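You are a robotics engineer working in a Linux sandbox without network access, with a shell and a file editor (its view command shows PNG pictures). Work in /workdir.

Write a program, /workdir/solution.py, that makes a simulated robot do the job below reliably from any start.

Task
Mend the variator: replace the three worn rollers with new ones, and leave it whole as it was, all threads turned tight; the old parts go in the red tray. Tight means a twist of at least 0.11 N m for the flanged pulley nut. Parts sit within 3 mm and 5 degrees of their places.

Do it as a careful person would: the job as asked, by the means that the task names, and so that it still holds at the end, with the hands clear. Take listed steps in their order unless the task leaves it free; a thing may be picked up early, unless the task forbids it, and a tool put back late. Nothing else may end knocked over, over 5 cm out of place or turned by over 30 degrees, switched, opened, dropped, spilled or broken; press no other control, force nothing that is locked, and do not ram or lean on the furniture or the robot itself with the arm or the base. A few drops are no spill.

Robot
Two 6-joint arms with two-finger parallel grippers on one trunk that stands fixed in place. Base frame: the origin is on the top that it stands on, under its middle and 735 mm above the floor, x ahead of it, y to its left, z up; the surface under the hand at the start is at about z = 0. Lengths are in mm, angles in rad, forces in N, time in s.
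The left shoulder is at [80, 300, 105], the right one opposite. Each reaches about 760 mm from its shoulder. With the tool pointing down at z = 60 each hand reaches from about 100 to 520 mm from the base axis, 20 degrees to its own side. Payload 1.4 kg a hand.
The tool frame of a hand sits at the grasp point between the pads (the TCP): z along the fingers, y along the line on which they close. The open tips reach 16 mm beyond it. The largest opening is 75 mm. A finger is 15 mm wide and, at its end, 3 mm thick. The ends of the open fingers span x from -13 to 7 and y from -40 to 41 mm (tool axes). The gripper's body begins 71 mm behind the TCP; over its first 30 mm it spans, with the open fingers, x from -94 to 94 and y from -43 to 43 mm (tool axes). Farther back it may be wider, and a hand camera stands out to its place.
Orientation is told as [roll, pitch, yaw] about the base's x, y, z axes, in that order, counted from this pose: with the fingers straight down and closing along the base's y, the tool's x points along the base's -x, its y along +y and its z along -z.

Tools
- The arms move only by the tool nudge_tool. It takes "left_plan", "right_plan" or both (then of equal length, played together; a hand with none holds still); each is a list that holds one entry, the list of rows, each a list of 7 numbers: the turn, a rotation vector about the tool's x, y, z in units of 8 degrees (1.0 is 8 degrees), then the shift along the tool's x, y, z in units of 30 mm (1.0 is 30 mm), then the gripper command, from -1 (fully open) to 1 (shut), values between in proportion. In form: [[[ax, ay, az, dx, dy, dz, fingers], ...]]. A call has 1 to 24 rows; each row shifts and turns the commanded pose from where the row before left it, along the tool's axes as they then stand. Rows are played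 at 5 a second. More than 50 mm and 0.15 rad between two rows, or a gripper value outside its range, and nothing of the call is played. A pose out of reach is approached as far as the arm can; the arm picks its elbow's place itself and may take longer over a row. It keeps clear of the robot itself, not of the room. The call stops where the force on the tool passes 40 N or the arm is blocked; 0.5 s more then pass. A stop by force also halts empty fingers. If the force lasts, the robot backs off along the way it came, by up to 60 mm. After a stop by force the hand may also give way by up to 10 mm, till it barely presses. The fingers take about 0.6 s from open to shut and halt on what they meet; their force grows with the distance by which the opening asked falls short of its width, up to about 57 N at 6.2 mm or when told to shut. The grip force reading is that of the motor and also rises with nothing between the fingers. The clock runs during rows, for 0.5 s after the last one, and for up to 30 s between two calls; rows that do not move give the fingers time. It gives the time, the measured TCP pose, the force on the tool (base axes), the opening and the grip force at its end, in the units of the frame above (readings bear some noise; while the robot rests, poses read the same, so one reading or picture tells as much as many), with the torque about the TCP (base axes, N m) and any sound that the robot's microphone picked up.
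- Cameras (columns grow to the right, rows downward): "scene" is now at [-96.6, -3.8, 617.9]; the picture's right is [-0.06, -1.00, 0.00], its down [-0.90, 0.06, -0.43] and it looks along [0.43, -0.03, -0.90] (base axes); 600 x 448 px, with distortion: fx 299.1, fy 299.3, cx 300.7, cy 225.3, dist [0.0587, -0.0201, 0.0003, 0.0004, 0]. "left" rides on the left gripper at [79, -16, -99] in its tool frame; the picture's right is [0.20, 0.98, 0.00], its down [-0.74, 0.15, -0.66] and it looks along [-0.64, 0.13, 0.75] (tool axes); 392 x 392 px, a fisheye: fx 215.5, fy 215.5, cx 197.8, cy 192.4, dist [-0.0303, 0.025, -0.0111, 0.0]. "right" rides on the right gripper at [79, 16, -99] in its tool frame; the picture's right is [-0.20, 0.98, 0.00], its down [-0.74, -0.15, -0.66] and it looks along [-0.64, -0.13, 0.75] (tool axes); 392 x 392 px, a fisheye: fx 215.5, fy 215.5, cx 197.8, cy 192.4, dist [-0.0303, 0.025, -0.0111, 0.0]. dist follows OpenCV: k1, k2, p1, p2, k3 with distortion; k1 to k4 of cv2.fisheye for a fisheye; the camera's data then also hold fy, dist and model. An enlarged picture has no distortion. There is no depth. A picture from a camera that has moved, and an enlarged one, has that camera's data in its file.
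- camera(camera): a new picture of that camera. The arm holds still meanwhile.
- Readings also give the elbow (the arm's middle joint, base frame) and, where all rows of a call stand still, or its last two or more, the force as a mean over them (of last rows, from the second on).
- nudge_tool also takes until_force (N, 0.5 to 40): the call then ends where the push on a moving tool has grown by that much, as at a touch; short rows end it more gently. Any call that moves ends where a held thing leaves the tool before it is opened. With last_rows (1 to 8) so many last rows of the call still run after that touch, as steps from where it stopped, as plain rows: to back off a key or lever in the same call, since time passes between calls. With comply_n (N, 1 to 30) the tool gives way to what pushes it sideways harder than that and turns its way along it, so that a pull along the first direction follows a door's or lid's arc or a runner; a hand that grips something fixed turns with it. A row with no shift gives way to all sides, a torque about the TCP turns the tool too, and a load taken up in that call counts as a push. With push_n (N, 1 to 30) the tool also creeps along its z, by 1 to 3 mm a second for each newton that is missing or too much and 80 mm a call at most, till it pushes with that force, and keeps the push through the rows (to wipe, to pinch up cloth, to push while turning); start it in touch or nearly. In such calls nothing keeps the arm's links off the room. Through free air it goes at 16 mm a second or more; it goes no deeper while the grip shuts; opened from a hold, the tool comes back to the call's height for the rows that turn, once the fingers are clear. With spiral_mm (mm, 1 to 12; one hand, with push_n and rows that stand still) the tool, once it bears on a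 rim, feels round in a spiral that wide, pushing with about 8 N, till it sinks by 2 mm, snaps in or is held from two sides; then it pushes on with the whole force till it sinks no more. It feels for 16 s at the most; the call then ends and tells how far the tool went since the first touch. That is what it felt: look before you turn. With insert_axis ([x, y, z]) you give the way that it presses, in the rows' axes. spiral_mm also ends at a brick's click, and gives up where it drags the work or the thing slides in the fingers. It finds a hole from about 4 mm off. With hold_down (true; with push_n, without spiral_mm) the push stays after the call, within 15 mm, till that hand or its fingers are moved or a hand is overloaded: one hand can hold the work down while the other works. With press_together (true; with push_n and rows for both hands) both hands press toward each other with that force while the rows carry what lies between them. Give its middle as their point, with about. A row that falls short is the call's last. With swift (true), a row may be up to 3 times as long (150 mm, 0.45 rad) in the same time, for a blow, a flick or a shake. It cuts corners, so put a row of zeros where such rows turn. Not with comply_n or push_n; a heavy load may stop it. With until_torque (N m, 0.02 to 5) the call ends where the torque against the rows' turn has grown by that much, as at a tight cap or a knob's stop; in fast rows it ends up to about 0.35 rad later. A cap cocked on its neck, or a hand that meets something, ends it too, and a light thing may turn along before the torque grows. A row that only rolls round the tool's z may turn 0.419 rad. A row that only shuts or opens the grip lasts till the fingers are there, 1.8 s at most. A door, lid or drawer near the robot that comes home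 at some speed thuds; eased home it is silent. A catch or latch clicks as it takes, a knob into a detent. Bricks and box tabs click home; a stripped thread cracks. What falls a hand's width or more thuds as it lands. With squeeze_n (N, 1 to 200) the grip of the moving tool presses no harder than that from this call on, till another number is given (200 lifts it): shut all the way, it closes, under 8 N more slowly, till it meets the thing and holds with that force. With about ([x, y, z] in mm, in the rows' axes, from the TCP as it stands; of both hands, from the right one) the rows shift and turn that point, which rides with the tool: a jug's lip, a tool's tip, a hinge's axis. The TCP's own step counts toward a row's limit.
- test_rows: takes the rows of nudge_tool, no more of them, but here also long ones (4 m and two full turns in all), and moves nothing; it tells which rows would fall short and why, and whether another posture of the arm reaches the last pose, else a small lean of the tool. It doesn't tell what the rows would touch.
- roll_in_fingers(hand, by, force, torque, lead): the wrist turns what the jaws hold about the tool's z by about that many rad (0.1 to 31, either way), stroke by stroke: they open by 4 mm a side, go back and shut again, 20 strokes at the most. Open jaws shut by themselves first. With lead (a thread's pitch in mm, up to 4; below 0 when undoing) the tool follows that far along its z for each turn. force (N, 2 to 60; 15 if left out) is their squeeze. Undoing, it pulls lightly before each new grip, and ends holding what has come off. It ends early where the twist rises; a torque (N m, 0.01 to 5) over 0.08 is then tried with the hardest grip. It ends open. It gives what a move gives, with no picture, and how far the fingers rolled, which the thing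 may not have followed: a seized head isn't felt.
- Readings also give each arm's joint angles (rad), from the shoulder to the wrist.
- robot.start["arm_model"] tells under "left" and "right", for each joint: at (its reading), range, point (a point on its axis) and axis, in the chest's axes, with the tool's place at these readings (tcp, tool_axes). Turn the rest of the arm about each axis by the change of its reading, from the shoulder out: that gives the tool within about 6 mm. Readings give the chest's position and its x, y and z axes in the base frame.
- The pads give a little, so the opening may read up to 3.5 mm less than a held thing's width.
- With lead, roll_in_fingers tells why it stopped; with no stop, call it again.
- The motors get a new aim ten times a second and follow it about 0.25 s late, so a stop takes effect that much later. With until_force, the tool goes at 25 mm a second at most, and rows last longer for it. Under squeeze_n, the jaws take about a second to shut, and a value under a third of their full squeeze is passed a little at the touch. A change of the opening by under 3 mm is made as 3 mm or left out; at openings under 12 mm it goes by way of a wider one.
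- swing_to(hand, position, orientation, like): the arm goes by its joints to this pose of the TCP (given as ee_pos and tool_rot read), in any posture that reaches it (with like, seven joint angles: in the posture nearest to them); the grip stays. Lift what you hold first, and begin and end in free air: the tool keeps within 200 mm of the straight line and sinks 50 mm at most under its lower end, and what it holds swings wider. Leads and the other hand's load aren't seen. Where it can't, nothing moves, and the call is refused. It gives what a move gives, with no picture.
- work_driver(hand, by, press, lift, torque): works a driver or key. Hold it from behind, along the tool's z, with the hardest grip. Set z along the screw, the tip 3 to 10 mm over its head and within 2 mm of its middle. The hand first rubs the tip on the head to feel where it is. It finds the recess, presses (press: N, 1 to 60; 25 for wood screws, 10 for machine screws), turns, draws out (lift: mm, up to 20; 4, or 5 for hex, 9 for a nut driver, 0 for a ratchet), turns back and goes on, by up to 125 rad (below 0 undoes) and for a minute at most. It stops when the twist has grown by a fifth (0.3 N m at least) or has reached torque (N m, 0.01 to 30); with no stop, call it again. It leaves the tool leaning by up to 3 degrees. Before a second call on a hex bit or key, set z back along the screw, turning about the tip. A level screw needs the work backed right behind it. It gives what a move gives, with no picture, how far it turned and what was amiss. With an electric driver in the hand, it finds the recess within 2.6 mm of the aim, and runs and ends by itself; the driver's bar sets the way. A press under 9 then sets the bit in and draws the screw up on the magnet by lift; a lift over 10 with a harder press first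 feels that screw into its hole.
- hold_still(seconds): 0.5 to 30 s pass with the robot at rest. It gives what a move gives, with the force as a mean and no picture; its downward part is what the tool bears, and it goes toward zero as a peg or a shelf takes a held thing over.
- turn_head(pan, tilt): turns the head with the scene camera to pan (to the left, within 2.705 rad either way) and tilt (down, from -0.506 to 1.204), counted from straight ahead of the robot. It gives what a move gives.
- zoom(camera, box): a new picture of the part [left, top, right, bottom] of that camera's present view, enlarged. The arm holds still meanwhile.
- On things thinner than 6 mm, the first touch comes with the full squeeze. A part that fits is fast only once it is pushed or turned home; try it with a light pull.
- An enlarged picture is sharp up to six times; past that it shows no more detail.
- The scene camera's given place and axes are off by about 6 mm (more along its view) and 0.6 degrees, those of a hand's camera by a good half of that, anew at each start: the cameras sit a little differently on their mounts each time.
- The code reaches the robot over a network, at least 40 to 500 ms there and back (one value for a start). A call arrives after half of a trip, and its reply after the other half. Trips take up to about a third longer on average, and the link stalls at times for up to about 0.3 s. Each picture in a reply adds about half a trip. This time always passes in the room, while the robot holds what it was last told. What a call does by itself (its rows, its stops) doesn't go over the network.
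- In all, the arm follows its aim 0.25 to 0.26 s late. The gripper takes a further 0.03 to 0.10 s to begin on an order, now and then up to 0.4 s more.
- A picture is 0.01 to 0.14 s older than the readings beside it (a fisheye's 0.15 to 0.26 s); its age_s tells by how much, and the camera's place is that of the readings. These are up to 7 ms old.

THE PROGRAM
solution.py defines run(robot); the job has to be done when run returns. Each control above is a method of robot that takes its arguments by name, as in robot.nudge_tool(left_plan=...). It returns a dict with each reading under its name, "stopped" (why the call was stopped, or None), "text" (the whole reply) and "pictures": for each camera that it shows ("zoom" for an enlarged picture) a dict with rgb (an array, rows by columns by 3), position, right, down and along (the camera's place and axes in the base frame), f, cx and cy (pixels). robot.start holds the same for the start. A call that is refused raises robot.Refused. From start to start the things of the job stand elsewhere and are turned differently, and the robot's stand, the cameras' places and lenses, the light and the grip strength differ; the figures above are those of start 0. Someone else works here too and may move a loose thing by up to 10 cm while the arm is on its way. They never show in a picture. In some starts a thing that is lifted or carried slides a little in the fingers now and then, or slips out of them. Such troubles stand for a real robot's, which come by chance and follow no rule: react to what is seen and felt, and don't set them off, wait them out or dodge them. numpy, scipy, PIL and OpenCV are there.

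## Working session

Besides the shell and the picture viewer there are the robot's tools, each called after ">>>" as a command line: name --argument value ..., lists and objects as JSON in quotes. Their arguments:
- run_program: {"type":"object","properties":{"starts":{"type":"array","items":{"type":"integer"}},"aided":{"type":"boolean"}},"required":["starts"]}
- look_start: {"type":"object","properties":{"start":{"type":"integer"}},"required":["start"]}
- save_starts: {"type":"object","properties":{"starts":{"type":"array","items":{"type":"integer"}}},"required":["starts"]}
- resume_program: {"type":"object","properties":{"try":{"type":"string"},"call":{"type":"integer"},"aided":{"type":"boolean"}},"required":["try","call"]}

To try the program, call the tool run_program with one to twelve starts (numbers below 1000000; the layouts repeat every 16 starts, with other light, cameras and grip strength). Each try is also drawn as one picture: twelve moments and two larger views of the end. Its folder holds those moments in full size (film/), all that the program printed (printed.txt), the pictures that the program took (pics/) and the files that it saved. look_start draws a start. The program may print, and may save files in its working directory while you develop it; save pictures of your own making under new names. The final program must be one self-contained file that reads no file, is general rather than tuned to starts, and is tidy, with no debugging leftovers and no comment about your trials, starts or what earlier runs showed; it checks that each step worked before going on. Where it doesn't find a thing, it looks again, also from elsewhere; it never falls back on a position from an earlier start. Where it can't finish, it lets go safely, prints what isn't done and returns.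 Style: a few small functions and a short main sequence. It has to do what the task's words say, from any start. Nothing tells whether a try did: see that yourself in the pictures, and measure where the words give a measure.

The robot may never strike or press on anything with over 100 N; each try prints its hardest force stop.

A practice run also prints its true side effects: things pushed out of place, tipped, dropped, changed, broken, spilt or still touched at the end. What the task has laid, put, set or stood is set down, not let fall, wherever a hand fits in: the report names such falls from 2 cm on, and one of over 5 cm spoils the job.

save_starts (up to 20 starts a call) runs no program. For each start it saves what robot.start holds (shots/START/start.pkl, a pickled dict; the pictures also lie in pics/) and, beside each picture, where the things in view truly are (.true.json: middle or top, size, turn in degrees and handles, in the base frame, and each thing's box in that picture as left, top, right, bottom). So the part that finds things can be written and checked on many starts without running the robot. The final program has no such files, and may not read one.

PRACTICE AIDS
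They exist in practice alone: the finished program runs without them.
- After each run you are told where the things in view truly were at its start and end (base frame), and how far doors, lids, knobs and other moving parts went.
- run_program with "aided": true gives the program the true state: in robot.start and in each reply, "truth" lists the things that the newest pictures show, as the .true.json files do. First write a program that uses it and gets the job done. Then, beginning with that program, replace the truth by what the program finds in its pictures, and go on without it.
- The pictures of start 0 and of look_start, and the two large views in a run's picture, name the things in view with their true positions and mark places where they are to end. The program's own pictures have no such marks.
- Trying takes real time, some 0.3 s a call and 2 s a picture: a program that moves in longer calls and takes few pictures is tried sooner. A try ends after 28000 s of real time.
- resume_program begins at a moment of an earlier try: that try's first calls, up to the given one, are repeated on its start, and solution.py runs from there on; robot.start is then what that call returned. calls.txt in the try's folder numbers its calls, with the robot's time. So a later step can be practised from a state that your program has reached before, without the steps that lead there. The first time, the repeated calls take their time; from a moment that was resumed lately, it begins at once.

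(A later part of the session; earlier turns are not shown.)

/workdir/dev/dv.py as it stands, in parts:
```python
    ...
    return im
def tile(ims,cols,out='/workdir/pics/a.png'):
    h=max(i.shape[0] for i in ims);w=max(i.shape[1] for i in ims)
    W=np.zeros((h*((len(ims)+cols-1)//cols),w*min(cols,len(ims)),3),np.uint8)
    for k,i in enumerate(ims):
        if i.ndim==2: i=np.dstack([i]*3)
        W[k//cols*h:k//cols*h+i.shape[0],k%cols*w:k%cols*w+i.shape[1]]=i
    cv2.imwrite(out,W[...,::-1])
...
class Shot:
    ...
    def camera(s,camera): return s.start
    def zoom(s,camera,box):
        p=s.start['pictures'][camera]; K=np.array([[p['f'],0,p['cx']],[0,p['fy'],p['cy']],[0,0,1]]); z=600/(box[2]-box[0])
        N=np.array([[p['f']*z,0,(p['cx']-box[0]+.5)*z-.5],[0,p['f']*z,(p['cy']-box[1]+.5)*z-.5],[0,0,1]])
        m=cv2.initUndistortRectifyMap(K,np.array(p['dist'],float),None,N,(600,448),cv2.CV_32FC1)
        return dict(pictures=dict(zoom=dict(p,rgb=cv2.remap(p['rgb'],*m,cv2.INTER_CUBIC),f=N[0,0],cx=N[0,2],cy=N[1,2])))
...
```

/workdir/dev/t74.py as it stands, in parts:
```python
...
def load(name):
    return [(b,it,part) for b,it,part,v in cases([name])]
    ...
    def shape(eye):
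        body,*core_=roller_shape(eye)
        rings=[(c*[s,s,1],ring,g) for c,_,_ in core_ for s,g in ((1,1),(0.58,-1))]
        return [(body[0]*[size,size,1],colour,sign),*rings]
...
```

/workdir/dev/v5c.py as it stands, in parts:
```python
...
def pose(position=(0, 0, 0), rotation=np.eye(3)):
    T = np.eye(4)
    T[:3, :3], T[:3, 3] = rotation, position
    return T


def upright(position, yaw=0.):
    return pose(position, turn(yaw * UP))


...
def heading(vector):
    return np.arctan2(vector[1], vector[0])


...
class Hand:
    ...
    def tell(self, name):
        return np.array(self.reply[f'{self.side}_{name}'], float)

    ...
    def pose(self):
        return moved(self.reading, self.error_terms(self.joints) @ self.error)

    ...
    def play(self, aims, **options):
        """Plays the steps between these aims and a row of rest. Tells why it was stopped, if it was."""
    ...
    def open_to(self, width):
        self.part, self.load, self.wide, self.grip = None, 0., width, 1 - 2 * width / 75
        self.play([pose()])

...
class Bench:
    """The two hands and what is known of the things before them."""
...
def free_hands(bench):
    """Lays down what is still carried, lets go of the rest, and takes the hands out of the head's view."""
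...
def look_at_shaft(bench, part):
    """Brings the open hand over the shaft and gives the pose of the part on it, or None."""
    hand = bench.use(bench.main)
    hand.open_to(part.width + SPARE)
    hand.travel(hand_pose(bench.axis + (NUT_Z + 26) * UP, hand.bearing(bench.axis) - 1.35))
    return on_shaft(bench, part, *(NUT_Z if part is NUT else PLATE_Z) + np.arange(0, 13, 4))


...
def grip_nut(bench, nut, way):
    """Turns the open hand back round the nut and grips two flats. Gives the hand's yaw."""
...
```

>>> run_program --starts '[130,131,132,133,134,135,136,137,138,139,140,141]'

```text
start 130: the program ran to its end; ended at 926 s after 482 calls; force stops 0; side effects: none; picture: runs/046_start130/film.png
truly, at the start (base frame, mm): finned sheave middle [275.0, -20.0, 33.0], turned -90.0 degrees; sliding sheave middle [275.0, -20.0, 67.0], turned -90.0 degrees; green roller middle [358.0, 122.0, 20.0], turned -140.0 degrees; green roller middle [121.0, 27.0, 10.0], turned -85.0 degrees; green roller middle [422.0, 55.0, 10.0], turned -131.0 degrees; dark ramp plate middle [274.0, -20.0, 89.0], turned -90.0 degrees; flanged pulley nut middle [275.0, -20.0, 108.0], turned -90.0 degrees; red tray top [245.0, -203.0, 4.0], turned -118.0 degrees; red plug boot middle [362.0, 310.0, 40.0], turned 0.0 degrees; new spark plug middle [360.0, 260.0, 39.0], turned -90.0 degrees; tall head nut middle [370.0, 360.0, 32.0], turned -90.0 degrees; tall head nut middle [325.0, 360.0, 32.0], turned -90.0 degrees; thick head washer middle [285.0, 310.0, 27.0], turned -90.0 degrees; tall head nut middle [370.0, 410.0, 32.0], turned -90.0 degrees; thick head washer middle [285.0, 260.0, 27.0], turned -90.0 degrees; wooden peg board middle [300.0,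 335.0, 15.0], turned -90.0 degrees
truly, at the end (base frame, mm): finned sheave middle [275.0, -20.0, 33.0], turned -90.0 degrees; sliding sheave middle [275.0, -20.0, 67.0], turned -91.0 degrees; green roller middle [301.0, -5.0, 70.0], turned -151.0 degrees; green roller middle [249.0, -5.0, 70.0], turned -31.0 degrees; dark ramp plate middle [274.0, -20.0, 89.0], turned -91.0 degrees; flanged pulley nut middle [275.0, -20.0, 108.0], turned 34.0 degrees; worn roller middle [230.0, -179.0, 14.0], turned -105.0 degrees; worn roller middle [260.0, -231.0, 14.0], turned -21.0 degrees; worn roller middle [244.0, -203.0, 14.0], turned 28.0 degrees; red tray top [245.0, -203.0, 4.0], turned -118.0 degrees; red plug boot middle [362.0, 310.0, 40.0], turned 0.0 degrees; new spark plug middle [360.0, 260.0, 39.0], turned -90.0 degrees; tall head nut middle [370.0, 360.0, 32.0], turned -90.0 degrees; tall head nut middle [325.0, 360.0, 32.0], turned -90.0 degrees; thick head washer middle [285.0, 310.0, 27.0], turned -90.0 degrees; tall head nut middle [370.0, 410.0, 32.0], turned -90.0 degrees
The variator is mended.

start 131: the program ran to its end; ended at 1120 s after 534 calls; force stops 0; side effects: none; picture: runs/046_start131/film.png
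truly, at the start (base frame, mm): finned sheave middle [275.0, 30.0, 33.0], turned -90.0 degrees; sliding sheave middle [275.0, 30.0, 67.0], turned -90.0 degrees; green roller middle [151.0, 35.0, 10.0], turned -35.0 degrees; green roller middle [123.0, 227.0, 20.0], turned 109.0 degrees; green roller middle [387.0, 203.0, 10.0], turned 163.0 degrees; dark ramp plate middle [274.0, 30.0, 89.0], turned -90.0 degrees; flanged pulley nut middle [275.0, 30.0, 108.0], turned -90.0 degrees; red tray top [267.0, -160.0, 4.0], turned -121.0 degrees; new spark plug middle [360.0, 310.0, 39.0], turned -90.0 degrees; red plug boot middle [362.0, 360.0, 40.0], turned 0.0 degrees; thick head washer middle [285.0, 310.0, 27.0], turned -90.0 degrees; tall head nut middle [370.0, 410.0, 32.0], turned -90.0 degrees; thick head washer middle [285.0, 360.0, 27.0], turned -90.0 degrees; tall head nut middle [325.0, 410.0, 32.0], turned -90.0 degrees; wooden peg board middle [300.0, 385.0, 15.0], turned -90.0 degrees; thick head washer middle [285.0, 410.0, 27.0], turned -90.0 degrees
truly, at the end (base frame, mm): finned sheave middle [275.0, 30.0, 33.0], turned -90.0 degrees; sliding sheave middle [275.0, 30.0, 67.0], turned -90.0 degrees; green roller middle [250.0, 44.0, 70.0], turned 150.0 degrees; dark ramp plate middle [275.0, 30.0, 89.0], turned -90.0 degrees; flanged pulley nut middle [275.0, 30.0, 108.0], turned 68.0 degrees; worn roller middle [284.0, -187.0, 14.0], turned -153.0 degrees; worn roller middle [236.0, -160.0, 14.0], turned 79.0 degrees; worn roller middle [265.0, -157.0, 14.0], turned 35.0 degrees; red tray top [267.0, -160.0, 4.0], turned -121.0 degrees; new spark plug middle [360.0, 310.0, 39.0], turned -90.0 degrees; red plug boot middle [362.0, 360.0, 40.0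], turned 0.0 degrees; thick head washer middle [285.0, 310.0, 27.0], turned -90.0 degrees; tall head nut middle [370.0, 410.0, 32.0], turned -90.0 degrees; thick head washer middle [285.0, 360.0, 27.0], turned -90.0 degrees; tall head nut middle [325.0, 410.0, 32.0], turned -90.0 degrees; wooden peg board middle [300.0, 385.0, 15.0], turned -90.0 degrees
The variator is mended.

start 132: the program ran to its end; ended at 1035 s after 512 calls; force stops 0; side effects: none; picture: runs/046_start132/film.png
truly, at the start (base frame, mm): finned sheave middle [275.0, -20.0, 33.0], turned -90.0 degrees; sliding sheave middle [275.0, -20.0, 67.0], turned -90.0 degrees; green roller middle [379.0, -39.0, 10.0], turned -71.0 degrees; green roller middle [167.0, 210.0, 10.0], turned -16.0 degrees; green roller middle [130.0, 35.0, 10.0], turned -37.0 degrees; dark ramp plate middle [274.0, -20.0, 89.0], turned -90.0 degrees; flanged pulley nut middle [275.0, -20.0, 108.0], turned -90.0 degrees; red tray top [324.0, -192.0, 4.0], turned -110.0 degrees; red plug boot middle [362.0, 310.0, 40.0], turned 0.0 degrees; new spark plug middle [360.0, 260.0, 39.0], turned -90.0 degrees; tall head nut middle [370.0, 360.0, 32.0], turned -90.0 degrees; tall head nut middle [325.0, 360.0, 32.0], turned -90.0 degrees; thick head washer middle [285.0, 310.0, 27.0], turned -90.0 degrees; tall head nut middle [370.0, 410.0, 32.0], turned -90.0 degrees; thick head washer middle [285.0, 260.0, 27.0], turned -90.0 degrees; wooden peg board middle [300.0, 335.0, 15.0], turned -90.0 degrees
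truly, at the end (base frame, mm): finned sheave middle [275.0, -20.0, 33.0], turned -90.0 degrees; sliding sheave middle [275.0, -20.0, 67.0], turned -92.0 degrees; green roller middle [249.0, -4.0, 70.0], turned 148.0 degrees; dark ramp plate middle [275.0, -20.0, 89.0], turned -92.0 degrees; flanged pulley nut middle [275.0, -20.0, 108.0], turned -128.0 degrees; worn roller middle [342.0, -222.0, 14.0], turned -125.0 degrees; worn roller middle [316.0, -192.0, 14.0], turned 23.0 degrees; worn roller middle [351.0, -190.0, 14.0], turned 21.0 degrees; red tray top [324.0, -192.0, 4.0], turned -110.0 degrees; red plug boot middle [362.0, 310.0, 40.0], turned 0.0 degrees; new spark plug middle [360.0, 260.0, 39.0], turned -90.0 degrees; tall head nut middle [370.0, 360.0, 32.0], turned -90.0 degrees; tall head nut middle [325.0, 360.0, 32.0], turned -90.0 degrees; thick head washer middle [285.0, 310.0, 27.0], turned -90.0 degrees; thick head washer middle [285.0, 260.0, 27.0], turned -90.0 degrees; tall head nut middle [370.0, 410.0, 32.0], turned -90.0 degrees
The variator is mended.

start 133: the program ran to its end; ended at 992 s after 526 calls; force stops 0; side effects: none; picture: runs/046_start133/film.png
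truly, at the start (base frame, mm): finned sheave middle [275.0, -20.0, 33.0], turned -90.0 degrees; sliding sheave middle [275.0, -20.0, 67.0], turned -90.0 degrees; green roller middle [354.0, -117.0, 10.0], turned 31.0 degrees; green roller middle [149.0, 170.0, 20.0], turned -71.0 degrees; green roller middle [318.0, 163.0, 10.0], turned 162.0 degrees; dark ramp plate middle [274.0, -20.0, 89.0], turned -90.0 degrees; flanged pulley nut middle [275.0, -20.0, 108.0], turned -90.0 degrees; red tray top [294.0, -213.0, 4.0], turned -89.0 degrees; red plug boot middle [362.0, 310.0, 40.0], turned 0.0 degrees; new spark plug middle [360.0, 260.0, 39.0], turned -90.0 degrees; tall head nut middle [370.0, 360.0, 32.0], turned -90.0 degrees; tall head nut middle [325.0, 360.0, 32.0], turned -90.0 degrees; tall head nut middle [370.0, 410.0, 32.0], turned -90.0 degrees; thick head washer middle [285.0, 310.0, 27.0], turned -90.0 degrees; thick head washer middle [285.0, 260.0, 27.0], turned -90.0 degrees; wooden peg board middle [300.0, 335.0, 15.0], turned -90.0 degrees
truly, at the end (base frame, mm): finned sheave middle [275.0, -20.0, 33.0], turned -90.0 degrees; sliding sheave middle [275.0, -20.0, 67.0], turned -90.0 degrees; green roller middle [275.0, -50.0, 70.0], turned 91.0 degrees; dark ramp plate middle [275.0, -20.0, 89.0], turned -91.0 degrees; flanged pulley nut middle [275.0, -20.0, 108.0], turned 53.0 degrees; worn roller middle [318.0, -232.0, 14.0], turned -166.0 degrees; worn roller middle [321.0, -199.0, 14.0], turned 21.0 degrees; worn roller middle [291.0, -212.0, 14.0], turned 20.0 degrees; red tray top [294.0, -213.0, 4.0], turned -89.0 degrees; red plug boot middle [362.0, 310.0, 40.0], turned 0.0 degrees; new spark plug middle [360.0, 260.0, 39.0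], turned -90.0 degrees; tall head nut middle [370.0, 360.0, 32.0], turned -90.0 degrees; tall head nut middle [325.0, 360.0, 32.0], turned -90.0 degrees; thick head washer middle [285.0, 310.0, 27.0], turned -90.0 degrees; tall head nut middle [370.0, 410.0, 32.0], turned -90.0 degrees; thick head washer middle [285.0, 260.0, 27.0], turned -90.0 degrees
The variator is mended.

start 134: the program ran to its end; ended at 938 s after 491 calls; force stops 0; side effects: none; picture: runs/046_start134/film.png
truly, at the start (base frame, mm): finned sheave middle [275.0, -20.0, 33.0], turned -90.0 degrees; sliding sheave middle [275.0, -20.0, 67.0], turned -90.0 degrees; green roller middle [271.0, 204.0, 20.0], turned 161.0 degrees; green roller middle [149.0, -58.0, 10.0], turned 112.0 degrees; green roller middle [219.0, 204.0, 20.0], turned 92.0 degrees; dark ramp plate middle [274.0, -20.0, 89.0], turned -90.0 degrees; flanged pulley nut middle [275.0, -20.0, 108.0], turned -90.0 degrees; red tray top [269.0, -204.0, 4.0], turned -115.0 degrees; red plug boot middle [362.0, 310.0, 40.0], turned 0.0 degrees; new spark plug middle [360.0, 260.0, 39.0], turned -90.0 degrees; tall head nut middle [370.0, 360.0, 32.0], turned -90.0 degrees; tall head nut middle [325.0, 360.0, 32.0], turned -90.0 degrees; tall head nut middle [370.0, 410.0, 32.0], turned -90.0 degrees; thick head washer middle [285.0, 310.0, 27.0], turned -90.0 degrees; thick head washer middle [285.0, 260.0, 27.0], turned -90.0 degrees; wooden peg board middle [300.0, 335.0, 15.0], turned -90.0 degrees
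truly, at the end (base frame, mm): finned sheave middle [275.0, -20.0, 33.0], turned -90.0 degrees; sliding sheave middle [275.0, -20.0, 67.0], turned -90.0 degrees; green roller middle [300.0, -5.0, 70.0], turned -151.0 degrees; dark ramp plate middle [275.0, -20.0, 89.0], turned -90.0 degrees; flanged pulley nut middle [275.0, -20.0, 108.0], turned 52.0 degrees; worn roller middle [299.0, -203.0, 14.0], turned -158.0 degrees; worn roller middle [264.0, -202.0, 14.0], turned 26.0 degrees; worn roller middle [285.0, -233.0, 14.0], turned 17.0 degrees; red tray top [269.0, -204.0, 4.0], turned -115.0 degrees; red plug boot middle [362.0, 310.0, 40.0], turned 0.0 degrees; new spark plug middle [360.0, 260.0, 39.0], turned -90.0 degrees; tall head nut middle [370.0, 360.0, 32.0], turned -90.0 degrees; tall head nut middle [325.0, 360.0, 32.0], turned -90.0 degrees; thick head washer middle [285.0, 310.0, 27.0], turned -90.0 degrees; tall head nut middle [370.0, 410.0, 32.0], turned -90.0 degrees; thick head washer middle [285.0, 260.0, 27.0], turned -90.0 degrees
The variator is mended.

start 135: the program ran to its end; ended at 1071 s after 515 calls; force stops 0; side effects: none; picture: runs/046_start135/film.png
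truly, at the start (base frame, mm): finned sheave middle [225.0, 30.0, 33.0], turned -90.0 degrees; sliding sheave middle [225.0, 30.0, 67.0], turned -90.0 degrees; green roller middle [79.0, 164.0, 10.0], turned -53.0 degrees; green roller middle [103.0, 27.0, 10.0], turned 88.0 degrees; green roller middle [362.0, 171.0, 10.0], turned -12.0 degrees; dark ramp plate middle [224.0, 30.0, 89.0], turned -90.0 degrees; flanged pulley nut middle [225.0, 30.0, 108.0], turned -90.0 degrees; red tray top [301.0, -142.0, 4.0], turned -107.0 degrees; new spark plug middle [310.0, 310.0, 39.0], turned -90.0 degrees; red plug boot middle [312.0, 360.0, 40.0], turned 0.0 degrees; tall head nut middle [320.0, 410.0, 32.0], turned -90.0 degrees; thick head washer middle [235.0, 310.0, 27.0], turned -90.0 degrees; tall head nut middle [275.0, 410.0, 32.0], turned -90.0 degrees; thick head washer middle [235.0, 360.0, 27.0], turned -90.0 degrees; tall head nut middle [320.0, 460.0, 32.0], turned -90.0 degrees; wooden peg board middle [250.0, 385.0, 15.0], turned -90.0 degrees
truly, at the end (base frame, mm): finned sheave middle [225.0, 30.0, 33.0], turned -90.0 degrees; sliding sheave middle [225.0, 30.0, 67.0], turned -91.0 degrees; green roller middle [199.0, 45.0, 70.0], turned -31.0 degrees; dark ramp plate middle [225.0, 30.0, 89.0], turned -91.0 degrees; flanged pulley nut middle [225.0, 30.0, 108.0], turned 61.0 degrees; worn roller middle [278.0, -121.0, 14.0], turned -140.0 degrees; worn roller middle [328.0, -137.0, 14.0], turned 32.0 degrees; worn roller middle [298.0, -146.0, 14.0], turned 36.0 degrees; red tray top [301.0, -142.0, 4.0], turned -107.0 degrees; new spark plug middle [310.0, 310.0, 39.0], turned -90.0 degrees; red plug boot middle [312.0, 360.0, 40.0], turned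 0.0 degrees; tall head nut middle [320.0, 410.0, 32.0], turned -90.0 degrees; thick head washer middle [235.0, 310.0, 27.0], turned -90.0 degrees; tall head nut middle [275.0, 410.0, 32.0], turned -90.0 degrees; thick head washer middle [235.0, 360.0, 27.0], turned -90.0 degrees; tall head nut middle [320.0, 460.0, 32.0], turned -90.0 degrees
The variator is mended.

start 136: the program ran to its end; ended at 1081 s after 473 calls; force stops 0; side effects: none; picture: runs/046_start136/film.png
truly, at the start (base frame, mm): finned sheave middle [275.0, -120.0, 33.0], turned -90.0 degrees; sliding sheave middle [275.0, -120.0, 67.0], turned -90.0 degrees; green roller middle [141.0, -72.0, 10.0], turned 62.0 degrees; green roller middle [114.0, 107.0, 10.0], turned 85.0 degrees; green roller middle [380.0, 7.0, 10.0], turned -154.0 degrees; dark ramp plate middle [274.0, -120.0, 89.0], turned -90.0 degrees; flanged pulley nut middle [275.0, -120.0, 108.0], turned -90.0 degrees; worn roller middle [275.0, -149.0, 70.0], turned -90.0 degrees; red tray top [302.0, -310.0, 4.0], turned -116.0 degrees; tall head nut middle [370.0, 310.0, 32.0], turned -90.0 degrees; tall head nut middle [370.0, 260.0, 32.0], turned -90.0 degrees; tall head nut middle [325.0, 310.0, 32.0], turned -90.0 degrees; tall head nut middle [325.0, 260.0, 32.0], turned -90.0 degrees; red plug boot middle [362.0, 210.0, 40.0], turned 0.0 degrees; thick head washer middle [285.0, 310.0, 27.0], turned -90.0 degrees; thick head washer middle [285.0, 260.0, 27.0], turned -90.0 degrees
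truly, at the end (base frame, mm): finned sheave middle [275.0, -120.0, 33.0], turned -90.0 degrees; sliding sheave middle [275.0, -120.0, 67.0], turned -90.0 degrees; green roller middle [274.0, -149.0, 70.0], turned -90.0 degrees; dark ramp plate middle [275.0, -120.0, 89.0], turned -90.0 degrees; flanged pulley nut middle [275.0, -120.0, 108.0], turned -142.0 degrees; worn roller middle [320.0, -340.0, 14.0], turned -9.0 degrees; worn roller middle [299.0, -310.0, 14.0], turned -3.0 degrees; worn roller middle [330.0, -308.0, 14.0], turned -2.0 degrees; red tray top [302.0, -310.0, 4.0], turned -116.0 degrees; tall head nut middle [370.0, 310.0, 32.0], turned -90.0 degrees; tall head nut middle [370.0, 260.0, 32.0], turned -90.0 degrees; tall head nut middle [325.0, 310.0, 32.0], turned -90.0 degrees; tall head nut middle [325.0, 260.0, 32.0], turned -90.0 degrees; red plug boot middle [362.0, 210.0, 40.0], turned 0.0 degrees; thick head washer middle [285.0, 310.0, 27.0], turned -90.0 degrees; thick head washer middle [285.0, 260.0, 27.0], turned -90.0 degrees
The variator is mended.

start 137: the program ran to its end; ended at 1129 s after 563 calls; force stops 0; side effects: none; picture: runs/046_start137/film.png
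truly, at the start (base frame, mm): finned sheave middle [225.0, 30.0, 33.0], turned -90.0 degrees; sliding sheave middle [225.0, 30.0, 67.0], turned -90.0 degrees; green roller middle [320.0, 115.0, 10.0], turned 18.0 degrees; green roller middle [253.0, 269.0, 8.0], turned 23.0 degrees; green roller middle [75.0, 16.0, 10.0], turned -168.0 degrees; dark ramp plate middle [224.0, 30.0, 89.0], turned -90.0 degrees; flanged pulley nut middle [225.0, 30.0, 108.0], turned -90.0 degrees; red tray top [281.0, -165.0, 4.0], turned -117.0 degrees; new spark plug middle [310.0, 310.0, 39.0], turned -90.0 degrees; red plug boot middle [312.0, 360.0, 40.0], turned 0.0 degrees; tall head nut middle [320.0, 410.0, 32.0], turned -90.0 degrees; thick head washer middle [235.0, 310.0, 27.0], turned -90.0 degrees; tall head nut middle [275.0, 410.0, 32.0], turned -90.0 degrees; thick head washer middle [235.0, 360.0, 27.0], turned -90.0 degrees; tall head nut middle [320.0, 460.0, 32.0], turned -90.0 degrees; wooden peg board middle [250.0, 385.0, 15.0], turned -90.0 degrees
truly, at the end (base frame, mm): finned sheave middle [225.0, 30.0, 33.0], turned -90.0 degrees; sliding sheave middle [225.0, 30.0, 67.0], turned -90.0 degrees; green roller middle [225.0, 0.0, 70.0], turned -90.0 degrees; green roller middle [250.0, 44.0, 70.0], turned 31.0 degrees; dark ramp plate middle [224.0, 31.0, 89.0], turned -90.0 degrees; flanged pulley nut middle [225.0, 30.0, 108.0], turned 60.0 degrees; worn roller middle [309.0, -166.0, 14.0], turned -152.0 degrees; worn roller middle [277.0, -165.0, 14.0], turned 32.0 degrees; worn roller middle [296.0, -196.0, 14.0], turned 24.0 degrees; red tray top [281.0, -165.0, 4.0], turned -117.0 degrees; new spark plug middle [310.0, 310.0, 39.0], turned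 -90.0 degrees; red plug boot middle [312.0, 360.0, 40.0], turned 0.0 degrees; tall head nut middle [320.0, 410.0, 32.0], turned -90.0 degrees; thick head washer middle [235.0, 310.0, 27.0], turned -90.0 degrees; tall head nut middle [275.0, 410.0, 32.0], turned -90.0 degrees; variator leaflet middle [514.0, 121.0, 133.0], turned -100.0 degrees
The variator is mended.

start 138: the program ran to its end; ended at 1057 s after 530 calls; force stops 0; side effects: none; picture: runs/046_start138/film.png
truly, at the start (base frame, mm): finned sheave middle [275.0, 30.0, 33.0], turned -90.0 degrees; sliding sheave middle [275.0, 30.0, 67.0], turned -90.0 degrees; green roller middle [158.0, 59.0, 10.0], turned 0.0 degrees; green roller middle [145.0, -33.0, 10.0], turned -20.0 degrees; green roller middle [151.0, 107.0, 10.0], turned 2.0 degrees; dark ramp plate middle [274.0, 30.0, 89.0], turned -90.0 degrees; flanged pulley nut middle [275.0, 30.0, 108.0], turned -90.0 degrees; red tray top [245.0, -122.0, 4.0], turned -97.0 degrees; new spark plug middle [360.0, 310.0, 39.0], turned -90.0 degrees; red plug boot middle [362.0, 360.0, 40.0], turned 0.0 degrees; thick head washer middle [285.0, 310.0, 27.0], turned -90.0 degrees; tall head nut middle [370.0, 410.0, 32.0], turned -90.0 degrees; thick head washer middle [285.0, 360.0, 27.0], turned -90.0 degrees; tall head nut middle [325.0, 410.0, 32.0], turned -90.0 degrees; wooden peg board middle [300.0, 385.0, 15.0], turned -90.0 degrees; thick head washer middle [285.0, 410.0, 27.0], turned -90.0 degrees
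truly, at the end (base frame, mm): finned sheave middle [275.0, 30.0, 33.0], turned -90.0 degrees; sliding sheave middle [275.0, 30.0, 67.0], turned -90.0 degrees; dark ramp plate middle [275.0, 30.0, 89.0], turned -90.0 degrees; flanged pulley nut middle [275.0, 30.0, 108.0], turned 68.0 degrees; worn roller middle [226.0, -107.0, 14.0], turned -129.0 degrees; worn roller middle [219.0, -139.0, 14.0], turned 47.0 degrees; worn roller middle [252.0, -124.0, 14.0], turned 44.0 degrees; red tray top [245.0, -122.0, 4.0], turned -97.0 degrees; new spark plug middle [360.0, 310.0, 39.0], turned -90.0 degrees; red plug boot middle [362.0, 360.0, 40.0], turned 0.0 degrees; tall head nut middle [370.0, 410.0, 32.0], turned -90.0 degrees; thick head washer middle [285.0, 310.0, 27.0], turned -90.0 degrees; thick head washer middle [285.0, 360.0, 27.0], turned -90.0 degrees; tall head nut middle [325.0, 410.0, 32.0], turned -90.0 degrees; wooden peg board middle [300.0, 385.0, 15.0], turned -90.0 degrees; thick head washer middle [285.0, 410.0, 27.0], turned -90.0 degrees
A try failed: the ramp plate slipped out of the left hand.
The variator is mended.

start 139: the program ran to its end; ended at 952 s after 497 calls; force stops 0; side effects: none; picture: runs/046_start139/film.png
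truly, at the start (base frame, mm): finned sheave middle [275.0, -20.0, 33.0], turned -90.0 degrees; sliding sheave middle [275.0, -20.0, 67.0], turned -90.0 degrees; green roller middle [146.0, -40.0, 10.0], turned 50.0 degrees; green roller middle [368.0, 55.0, 10.0], turned -156.0 degrees; green roller middle [93.0, 138.0, 10.0], turned -99.0 degrees; dark ramp plate middle [274.0, -20.0, 89.0], turned -90.0 degrees; flanged pulley nut middle [275.0, -20.0, 108.0], turned -90.0 degrees; red tray top [210.0, -217.0, 4.0], turned -108.0 degrees; red plug boot middle [362.0, 310.0, 40.0], turned 0.0 degrees; new spark plug middle [360.0, 260.0, 39.0], turned -90.0 degrees; tall head nut middle [370.0, 360.0, 32.0], turned -90.0 degrees; tall head nut middle [325.0, 360.0, 32.0], turned -90.0 degrees; thick head washer middle [285.0, 310.0, 27.0], turned -90.0 degrees; tall head nut middle [370.0, 410.0, 32.0], turned -90.0 degrees; thick head washer middle [285.0, 260.0, 27.0], turned -90.0 degrees; wooden peg board middle [300.0, 335.0, 15.0], turned -90.0 degrees
truly, at the end (base frame, mm): finned sheave middle [275.0, -20.0, 33.0], turned -90.0 degrees; sliding sheave middle [275.0, -20.0, 67.0], turned -90.0 degrees; green roller middle [275.0, -50.0, 70.0], turned 90.0 degrees; dark ramp plate middle [275.0, -20.0, 89.0], turned -90.0 degrees; flanged pulley nut middle [275.0, -20.0, 108.0], turned 53.0 degrees; worn roller middle [233.0, -245.0, 14.0], turned -122.0 degrees; worn roller middle [206.0, -219.0, 14.0], turned 69.0 degrees; worn roller middle [239.0, -213.0, 14.0], turned 26.0 degrees; red tray top [210.0, -217.0, 4.0], turned -108.0 degrees; red plug boot middle [362.0, 310.0, 40.0], turned 0.0 degrees; new spark plug middle [360.0, 260.0, 39.0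], turned -90.0 degrees; tall head nut middle [370.0, 360.0, 32.0], turned -90.0 degrees; tall head nut middle [325.0, 360.0, 32.0], turned -90.0 degrees; tall head nut middle [370.0, 410.0, 32.0], turned -90.0 degrees; thick head washer middle [285.0, 310.0, 27.0], turned -90.0 degrees; thick head washer middle [285.0, 260.0, 27.0], turned -90.0 degrees
The variator is mended.

start 140: the program ran to its end; ended at 1138 s after 625 calls; force stops 0; side effects: none; picture: runs/046_start140/film.png
truly, at the start (base frame, mm): finned sheave middle [225.0, 30.0, 33.0], turned -90.0 degrees; sliding sheave middle [225.0, 30.0, 67.0], turned -90.0 degrees; green roller middle [160.0, 253.0, 8.0], turned -138.0 degrees; green roller middle [292.0, 194.0, 20.0], turned 86.0 degrees; green roller middle [72.0, 132.0, 10.0], turned -138.0 degrees; dark ramp plate middle [224.0, 30.0, 89.0], turned -90.0 degrees; flanged pulley nut middle [225.0, 30.0, 108.0], turned -90.0 degrees; red tray top [282.0, -141.0, 4.0], turned -91.0 degrees; new spark plug middle [310.0, 310.0, 39.0], turned -90.0 degrees; red plug boot middle [312.0, 360.0, 40.0], turned 0.0 degrees; tall head nut middle [320.0, 410.0, 32.0], turned -90.0 degrees; thick head washer middle [235.0, 310.0, 27.0], turned -90.0 degrees; tall head nut middle [275.0, 410.0, 32.0], turned -90.0 degrees; thick head washer middle [235.0, 360.0, 27.0], turned -90.0 degrees; tall head nut middle [320.0, 460.0, 32.0], turned -90.0 degrees; wooden peg board middle [250.0, 385.0, 15.0], turned -90.0 degrees
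truly, at the end (base frame, mm): finned sheave middle [225.0, 30.0, 33.0], turned -90.0 degrees; sliding sheave middle [225.0, 30.0, 67.0], turned -89.0 degrees; green roller middle [199.0, 45.0, 70.0], turned 150.0 degrees; dark ramp plate middle [224.0, 30.0, 89.0], turned -89.0 degrees; flanged pulley nut middle [225.0, 30.0, 108.0], turned 60.0 degrees; worn roller middle [307.0, -127.0, 14.0], turned -145.0 degrees; worn roller middle [278.0, -138.0, 14.0], turned 36.0 degrees; worn roller middle [307.0, -159.0, 14.0], turned 30.0 degrees; red tray top [282.0, -141.0, 4.0], turned -91.0 degrees; new spark plug middle [310.0, 310.0, 39.0], turned -90.0 degrees; red plug boot middle [312.0, 360.0, 40.0], turned 0.0 degrees; tall head nut middle [320.0, 410.0, 32.0], turned -90.0 degrees; thick head washer middle [235.0, 310.0, 27.0], turned -90.0 degrees; tall head nut middle [275.0, 410.0, 32.0], turned -90.0 degrees; thick head washer middle [235.0, 360.0, 27.0], turned -90.0 degrees; tall head nut middle [320.0, 460.0, 32.0], turned -90.0 degrees
A try failed: the left camera does not show the new roller where it should be.
A try failed: the right hand did not get where it should.
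The variator is mended.

start 141: the program ran to its end; ended at 1072 s after 494 calls; force stops 0; side effects: none; picture: runs/046_start141/film.png
truly, at the start (base frame, mm): finned sheave middle [275.0, 30.0, 33.0], turned -90.0 degrees; sliding sheave middle [275.0, 30.0, 67.0], turned -90.0 degrees; green roller middle [281.0, 158.0, 20.0], turned 106.0 degrees; green roller middle [405.0, 227.0, 10.0], turned -110.0 degrees; green roller middle [380.0, -47.0, 10.0], turned -133.0 degrees; dark ramp plate middle [274.0, 30.0, 89.0], turned -90.0 degrees; flanged pulley nut middle [275.0, 30.0, 108.0], turned -90.0 degrees; red tray top [297.0, -148.0, 4.0], turned -87.0 degrees; new spark plug middle [360.0, 310.0, 39.0], turned -90.0 degrees; red plug boot middle [362.0, 360.0, 40.0], turned 0.0 degrees; thick head washer middle [285.0, 310.0, 27.0], turned -90.0 degrees; tall head nut middle [370.0, 410.0, 32.0], turned -90.0 degrees; thick head washer middle [285.0, 360.0, 27.0], turned -90.0 degrees; tall head nut middle [325.0, 410.0, 32.0], turned -90.0 degrees; wooden peg board middle [300.0, 385.0, 15.0], turned -90.0 degrees; thick head washer middle [285.0, 410.0, 27.0], turned -90.0 degrees
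truly, at the end (base frame, mm): finned sheave middle [275.0, 30.0, 33.0], turned -90.0 degrees; sliding sheave middle [275.0, 30.0, 67.0], turned -92.0 degrees; green roller middle [273.0, 0.0, 70.0], turned 88.0 degrees; green roller middle [250.0, 46.0, 70.0], turned 148.0 degrees; dark ramp plate middle [274.0, 31.0, 89.0], turned -92.0 degrees; flanged pulley nut middle [275.0, 30.0, 108.0], turned 67.0 degrees; worn roller middle [320.0, -135.0, 14.0], turned -148.0 degrees; worn roller middle [318.0, -166.0, 14.0], turned -13.0 degrees; worn roller middle [289.0, -152.0, 14.0], turned 33.0 degrees; red tray top [297.0, -148.0, 4.0], turned -87.0 degrees; new spark plug middle [360.0, 310.0, 39.0], turned -90.0 degrees; red plug boot middle [362.0, 360.0, 40.0], turned 0.0 degrees; thick head washer middle [285.0, 310.0, 27.0], turned -90.0 degrees; tall head nut middle [370.0, 410.0, 32.0], turned -90.0 degrees; thick head washer middle [285.0, 360.0, 27.0], turned -90.0 degrees; tall head nut middle [325.0, 410.0, 32.0], turned -90.0 degrees
The variator is mended.
```

```bash
cd /workdir; cmp solution.py dev/v5c.py && echo same; ls runs/046_start138 runs/046_start138/film | head -40; cat runs/046_start138/printed.txt | cut -c1-300 | head; for s in 130 131 132 133 134 135 136 137 138 139 140 141; do echo -n "$s: "; ls runs/046_start$s/pics | wc -l; done
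```

```text
same
runs/046_start138:
calls.txt
film
film.png
pics
printed.txt
solution.py

runs/046_start138/film:
00_0s.png
01_38s.png
02_85s.png
03_115s.png
04_164s.png
05_241s.png
06_342s.png
07_476s.png
08_655s.png
09_770s.png
10_906s.png
11_1057s.png
A try failed: the ramp plate slipped out of the left hand.
The variator is mended.
130: 278
131: 298
132: 284
133: 290
134: 278
135: 284
136: 278
137: 318
138: 290
139: 278
140: 336
141: 278
```

View /workdir/runs/046_start138/film.png

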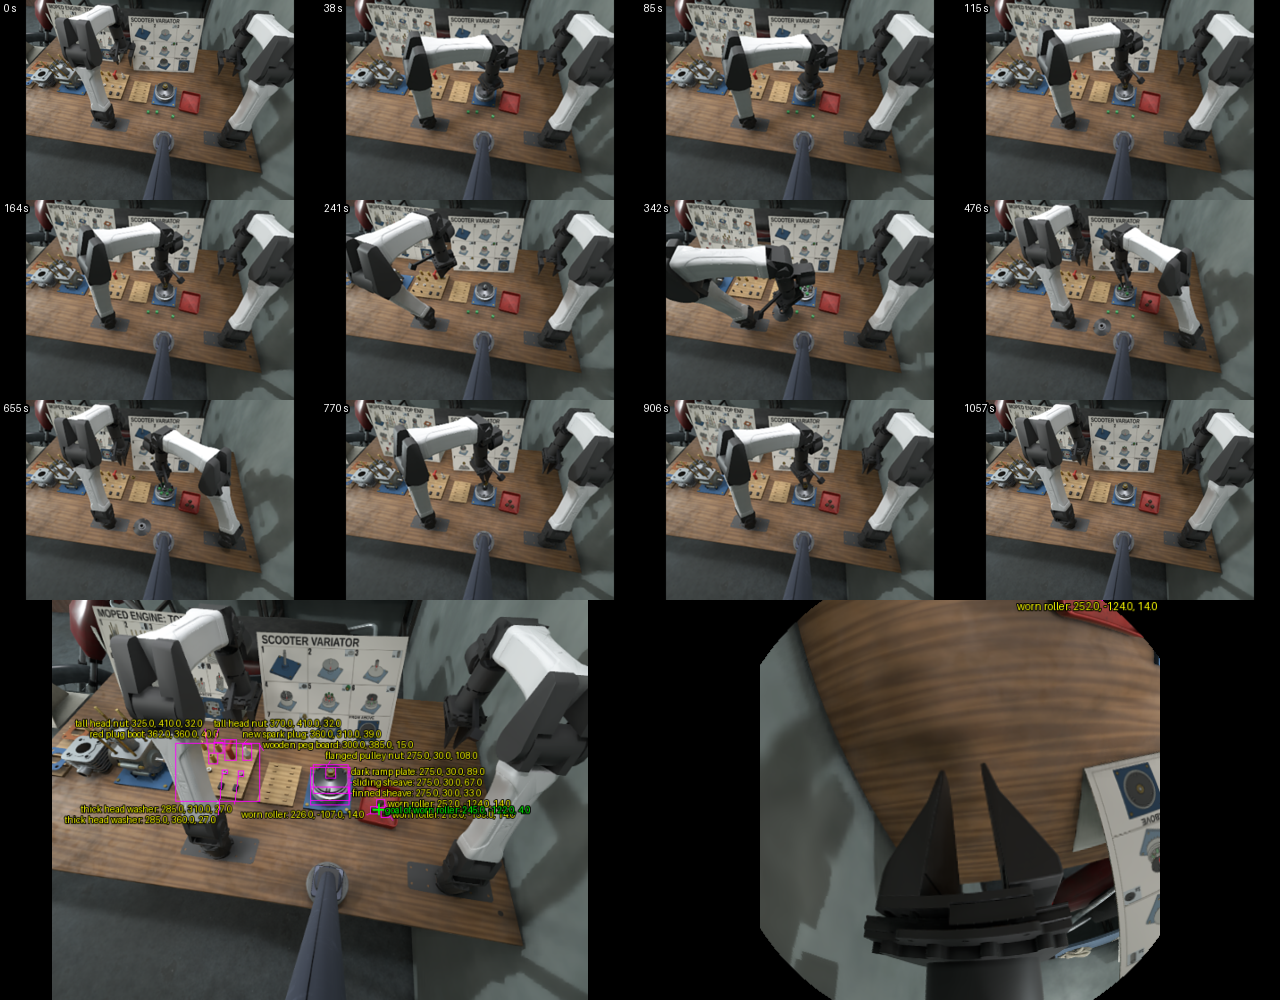

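```bash
cd /workdir; tail -22 runs/046_start138/calls.txt | cut -c1-260; ls runs/046_start138/pics | tail -8; cat runs/046_start138/pics/$(ls runs/046_start138/pics | grep json | tail -1) | head -c 700
```

```text
509 1019.7 s nudge_tool
510 1020.5 s nudge_tool
511 1020.6 s zoom
512 1020.9 s zoom
513 1026.7 s nudge_tool
514 1027.5 s nudge_tool
515 1029.5 s nudge_tool
516 1030.9 s nudge_tool
517 1033.0 s nudge_tool
518 1034.0 s nudge_tool
519 1035.1 s nudge_tool
520 1036.1 s nudge_tool
521 1037.7 s nudge_tool
522 1042.0 s nudge_tool
523 1042.1 s zoom
524 1043.1 s nudge_tool
525 1048.5 s nudge_tool
526 1049.5 s nudge_tool
527 1049.7 s zoom
528 1050.0 s zoom
529 1056.1 s nudge_tool
530 1057.1 s nudge_tool
565_zoom.json
565_zoom.png
576_zoom.json
576_zoom.png
580_zoom.json
580_zoom.png
581_zoom.json
581_zoom.png
{"position": [319.7, 108.5, 245.1], "right": [0.8893, -0.4564, -0.0262], "down": [-0.3276, -0.6762, 0.6599], "along": [-0.3189, -0.5783, -0.7509], "f": 1227.9, "cx": 167.3, "cy": 428.4, "age_s": 0.176}
```

```bash
cd /workdir; rm -f pics/a.png; cat > dev/t76.py <<'EOF'
"""the last head close-ups of each run: (open cup with most green) and the last hand picture"""
import sys,glob,json,cv2,numpy as np
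ims=[]
for run in sys.argv[1:]:
    best=None
    fs=sorted(glob.glob(f'/workdir/runs/{run}/pics/*zoom.json'))
    for f in fs:
        j=json.load(open(f))
        if j['position'][2]>500 and j['f']>1200:
            im=cv2.imread(f[:-4]+'png'); x=im.astype(float); g=((x[...,1]-(x[...,0]+x[...,2])/2)/(x.mean(2)+8)>.25)
            if g.sum()>3000: best=(f,im,g)
    f,im,g=best; ys,xs=np.nonzero(g); cx,cy=im.shape[1]//2,im.shape[0]//2
    c=cv2.getRectSubPix(im,(330,330),(cx,cy)); c=np.clip(c*1.3,0,255).astype(np.uint8)
    cv2.putText(c,run[-3:]+' '+f.split('/')[-1][:3],(5,18),0,.6,(0,255,255),2); ims.append(c)
while len(ims)%4: ims.append(ims[0]*0)
cv2.imwrite('/workdir/pics/a.png',np.vstack([np.hstack(ims[i:i+4]) for i in range(0,len(ims),4)]))
EOF
python3 dev/t76.py $(cd runs; ls -d 046_*); grep -h "Tz" runs/044_start200/dbg.txt | grep -A8 until_torque | tail -12 | cut -c1-220
```

```text
      #474 t934 r tip[ 273.1 -121.4  108.6] rpy[ -0.2  -0.1 130. ] F[2. 2. 1.] Tz-0.07 w32.5  24  
      #475 t934 r tip[ 273.  -121.5  108.6] rpy[ -0.1  -0.1 130. ] F[1. 1. 0.] Tz-0.02 w32.5  1  
      #476 t936 r tip[ 271.7 -123.   108.3] rpy[  0.3  -0.1 131.5] F[2. 1. 1.] Tz0.0 w32.5  7  
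      #477 t938 r tip[ 272.2 -122.8  108.3] rpy[  0.2  -0.1 131.6] F[1. 1. 2.] Tz-0.08 w18.3  1 {'squeeze_n': 40} 
      #478 t942 r tip[ 273.  -124.2  108.2] rpy[  0.7   1.  112.4] F[2. 2. 3.] Tz0.08 w18.3 stopped in row 10 (right hand): the torque grew by the amount asked; the commanded pose is now the measured one 24 {'until_torqu
      #479 t943 r tip[ 272.7 -124.3  108.1] rpy[  0.7   1.1 112.1] F[-2. -2. -1.] Tz0.31 w18.3  2  
      #480 t944 r tip[ 271.4 -125.   108.2] rpy[  0.6   1.1 110.2] F[-3. -1. -1.] Tz0.06 w32.5  1  
      #481 t946 r tip[ 273.3 -124.4  123.7] rpy[  0.3   0.8 109.7] F[-2. -1. -1.] Tz0.02 w32.5  5  
      #482 t950 r tip[ 396.2 -295.2  105.2] rpy[ 0.3  1.9 -0.1] F[ 0. -0.  1.] Tz-0.01 w32.5  21  
      #484 t951 r tip[ 396.2 -295.2  105.1] rpy[ 0.3  2.  -0.1] F[ 0. -0.  0.] Tz0.03 w32.5  1  
      #485 t955 r tip[ 271.  -123.4  125.5] rpy[ -0.    0.5 -37.5] F[0. 0. 1.] Tz-0.01 w32.5  16  
      #488 t960 r tip[ 395.9 -295.   105.4] rpy[ 0.2  1.5 -0.1] F[-3. -1.  1.] Tz-0.03 w32.5  16  
```

View /workdir/pics/a.png

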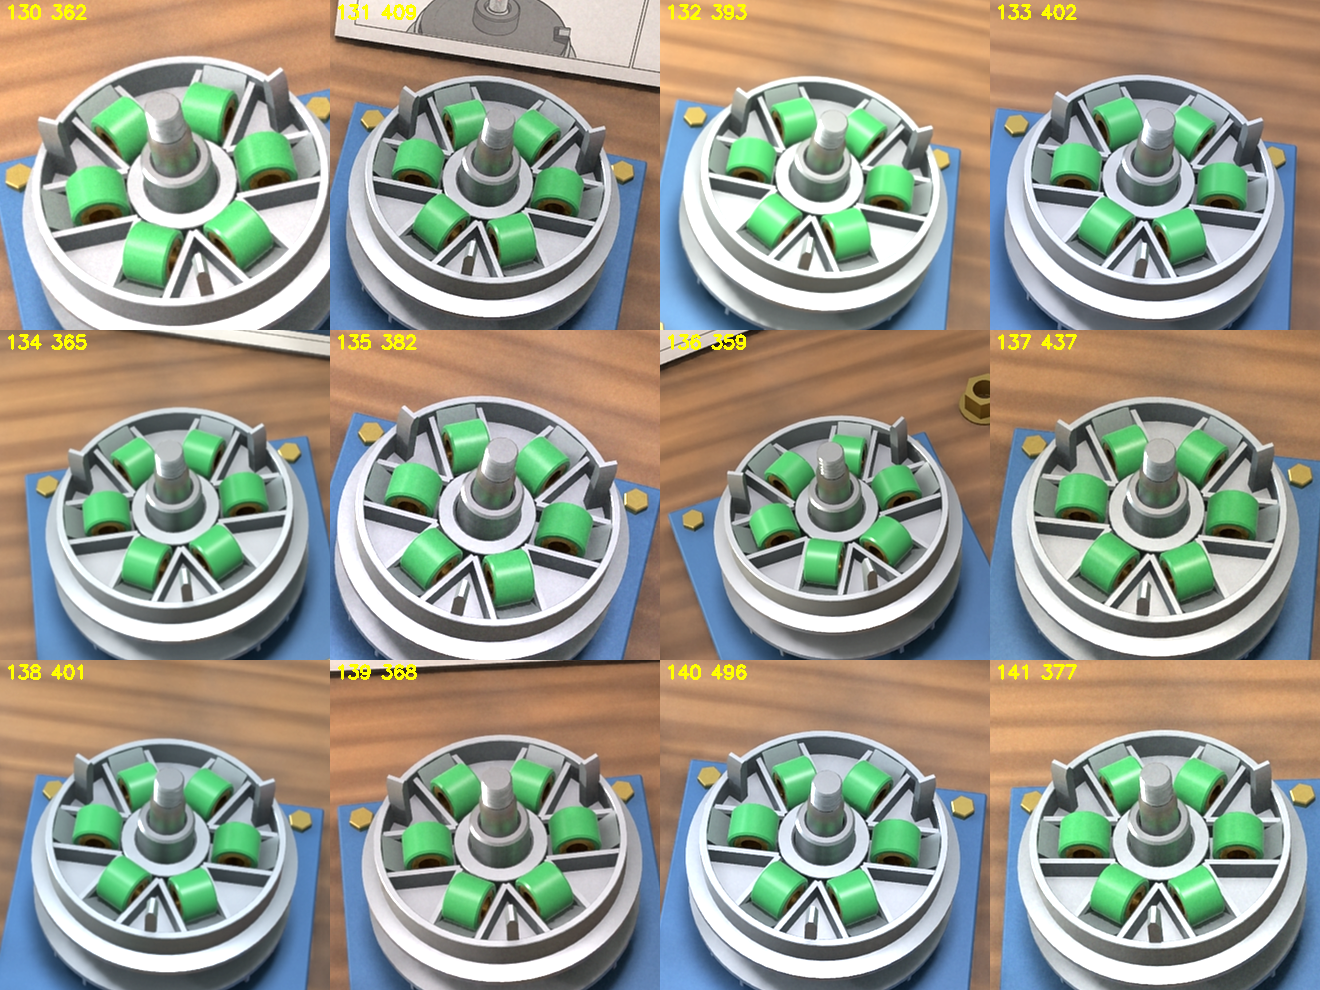

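>>> save_starts --starts '[130]'

```text
shots/130: start.pkl, pics/000_scene.true.json, pics/000_right.true.json, pics/000_left.true.json
```

```bash
cd /workdir; cat dev/devsol.py; cat dev/ressol.py; tail -3 runs/046_start130/calls.txt
```

```text
import sys; sys.path.insert(0,'/workdir/dev')
import dv
def run(robot):
    dv.dev_run(robot)
import sys; sys.path.insert(0,'/workdir/dev')
import dv, dropsol
CASES=[('029_start42',152),('029_start43',142),('029_start56',208)]
def run(robot):
    for name,n in CASES:
        r=dv.logs(name)[n][2]
        if r.get('time')==robot.start.get('time'): return dropsol.run(robot,(name,n))
    print('no case',robot.start.get('time'))
480 921.2 s zoom
481 921.5 s zoom
482 925.9 s nudge_tool
```

```bash
cd /workdir; cat > dev/nutsol.py <<'EOF'
"""resumed at the end of a try: twists the nut on and prints the torque against its true turn"""
import sys,pickle; sys.path.insert(0,'/workdir/dev')
import v5c as c, numpy as np
class P:
    def __init__(s,r,start): s._r=r; s.start=start
    def __getattr__(s,n): return getattr(s._r,n)
def run(robot):
    start=pickle.load(open('/workdir/shots/130/start.pkl','rb'))
    b=c.Bench(P(robot,start))
    for h in b.hands: h.reply=robot.hold_still(seconds=0.5)
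    h=b.main; nut=c.look_at_shaft(b,c.NUT)
    def yaw():
        r=robot.camera(camera=h.side); return [(t['name'][:7],t.get('turned',t.get('turn',t.get('yaw')))) for t in r['truth'] if 'pulley nut' in t['name'] or 'finned' in t['name']]
    print([t for t in robot.camera(camera=h.side)['truth'] if 'pulley nut' in t['name']])
    print('before',yaw(),'z',nut[2,3].round(1))
    first=c.grip_nut(b,nut,-1); print('gripped',h.tell('ft_torque')[2],yaw())
    for k in range(8):
        h.play([c.pose(),c.upright((0,0,0),0.02)]); print(k,'Tz',h.tell('ft_torque')[2],'hand',np.degrees(c.heading(h.pose[:3,1])).round(1),yaw())
        if h.tell('ft_torque')[2]>0.4: break
    h.open_to(32); h.play([c.pose()])
    for k in range(3):
        h.play([c.pose(),c.upright((0,0,0),0.03)]); print('open, friction only',h.tell('ft_torque')[2])
    c.free_hands(b)
EOF
cp dev/nutsol.py solution.py
```

```text
(no output)
```

>>> resume_program --try "046_start130" --call 482 --aided true

```text
start 130: the program ran to its end; ended at 976 s after 42 calls; force stops 0; side effects: none; picture: runs/048_start130/film.png
truly, at the start (base frame, mm): finned sheave middle [275.0, -20.0, 33.0], turned -90.0 degrees; sliding sheave middle [275.0, -20.0, 67.0], turned -90.0 degrees; green roller middle [358.0, 122.0, 20.0], turned -140.0 degrees; green roller middle [121.0, 27.0, 10.0], turned -85.0 degrees; green roller middle [422.0, 55.0, 10.0], turned -131.0 degrees; dark ramp plate middle [274.0, -20.0, 89.0], turned -90.0 degrees; flanged pulley nut middle [275.0, -20.0, 108.0], turned -90.0 degrees; red tray top [245.0, -203.0, 4.0], turned -118.0 degrees; red plug boot middle [362.0, 310.0, 40.0], turned 0.0 degrees; new spark plug middle [360.0, 260.0, 39.0], turned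 -90.0 degrees; tall head nut middle [370.0, 360.0, 32.0], turned -90.0 degrees; tall head nut middle [325.0, 360.0, 32.0], turned -90.0 degrees; thick head washer middle [285.0, 310.0, 27.0], turned -90.0 degrees; tall head nut middle [370.0, 410.0, 32.0], turned -90.0 degrees; thick head washer middle [285.0, 260.0, 27.0], turned -90.0 degrees; wooden peg board middle [300.0, 335.0, 15.0], turned -90.0 degrees
truly, at the end (base frame, mm): finned sheave middle [275.0, -20.0, 33.0], turned -90.0 degrees; sliding sheave middle [275.0, -20.0, 67.0], turned -91.0 degrees; green roller middle [301.0, -5.0, 70.0], turned -151.0 degrees; green roller middle [249.0, -5.0, 70.0], turned -31.0 degrees; dark ramp plate middle [274.0, -20.0, 89.0], turned -91.0 degrees; flanged pulley nut middle [275.0, -20.0, 108.0], turned 34.0 degrees; worn roller middle [230.0, -179.0, 14.0], turned -105.0 degrees; worn roller middle [260.0, -231.0, 14.0], turned -21.0 degrees; worn roller middle [244.0, -203.0, 14.0], turned 28.0 degrees; red tray top [245.0, -203.0, 4.0], turned -118.0 degrees; red plug boot middle [362.0, 310.0, 40.0], turned 0.0 degrees; new spark plug middle [360.0, 260.0, 39.0], turned -90.0 degrees; tall head nut middle [370.0, 360.0, 32.0], turned -90.0 degrees; tall head nut middle [325.0, 360.0, 32.0], turned -90.0 degrees; thick head washer middle [285.0, 310.0, 27.0], turned -90.0 degrees; tall head nut middle [370.0, 410.0, 32.0], turned -90.0 degrees
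[{'name': 'flanged pulley nut', 'centre': [275.0, -20.0, 108.0], 'size': [27.0, 26.0, 14.0], 'yaw': 34.0, 'tilt': 0, 'foot_top_z': [101.0, 115.0]}]
before [('finned ', -90.0), ('flanged', 34.0)] z 100.9
gripped -0.08 [('finned ', -90.0), ('flanged', 34.0)]
0 Tz 0.07 hand -145.9 [('finned ', -90.0), ('flanged', 34.0)]
1 Tz 0.16 hand -146.2 [('finned ', -90.0), ('flanged', 34.0)]
2 Tz 0.34 hand -146.9 [('finned ', -90.0), ('flanged', 34.0)]
3 Tz 0.34 hand -147.2 [('finned ', -90.0), ('flanged', 34.0)]
4 Tz 0.4 hand -148.0 [('finned ', -90.0), ('flanged', 34.0)]
5 Tz 0.54 hand -148.8 [('finned ', -90.0), ('flanged', 34.0)]
open, friction only 0.05
open, friction only 0.03
open, friction only 0.01
```

```bash
cd /workdir; cp dev/v5c.py solution.py
```

```text
(no output)
```

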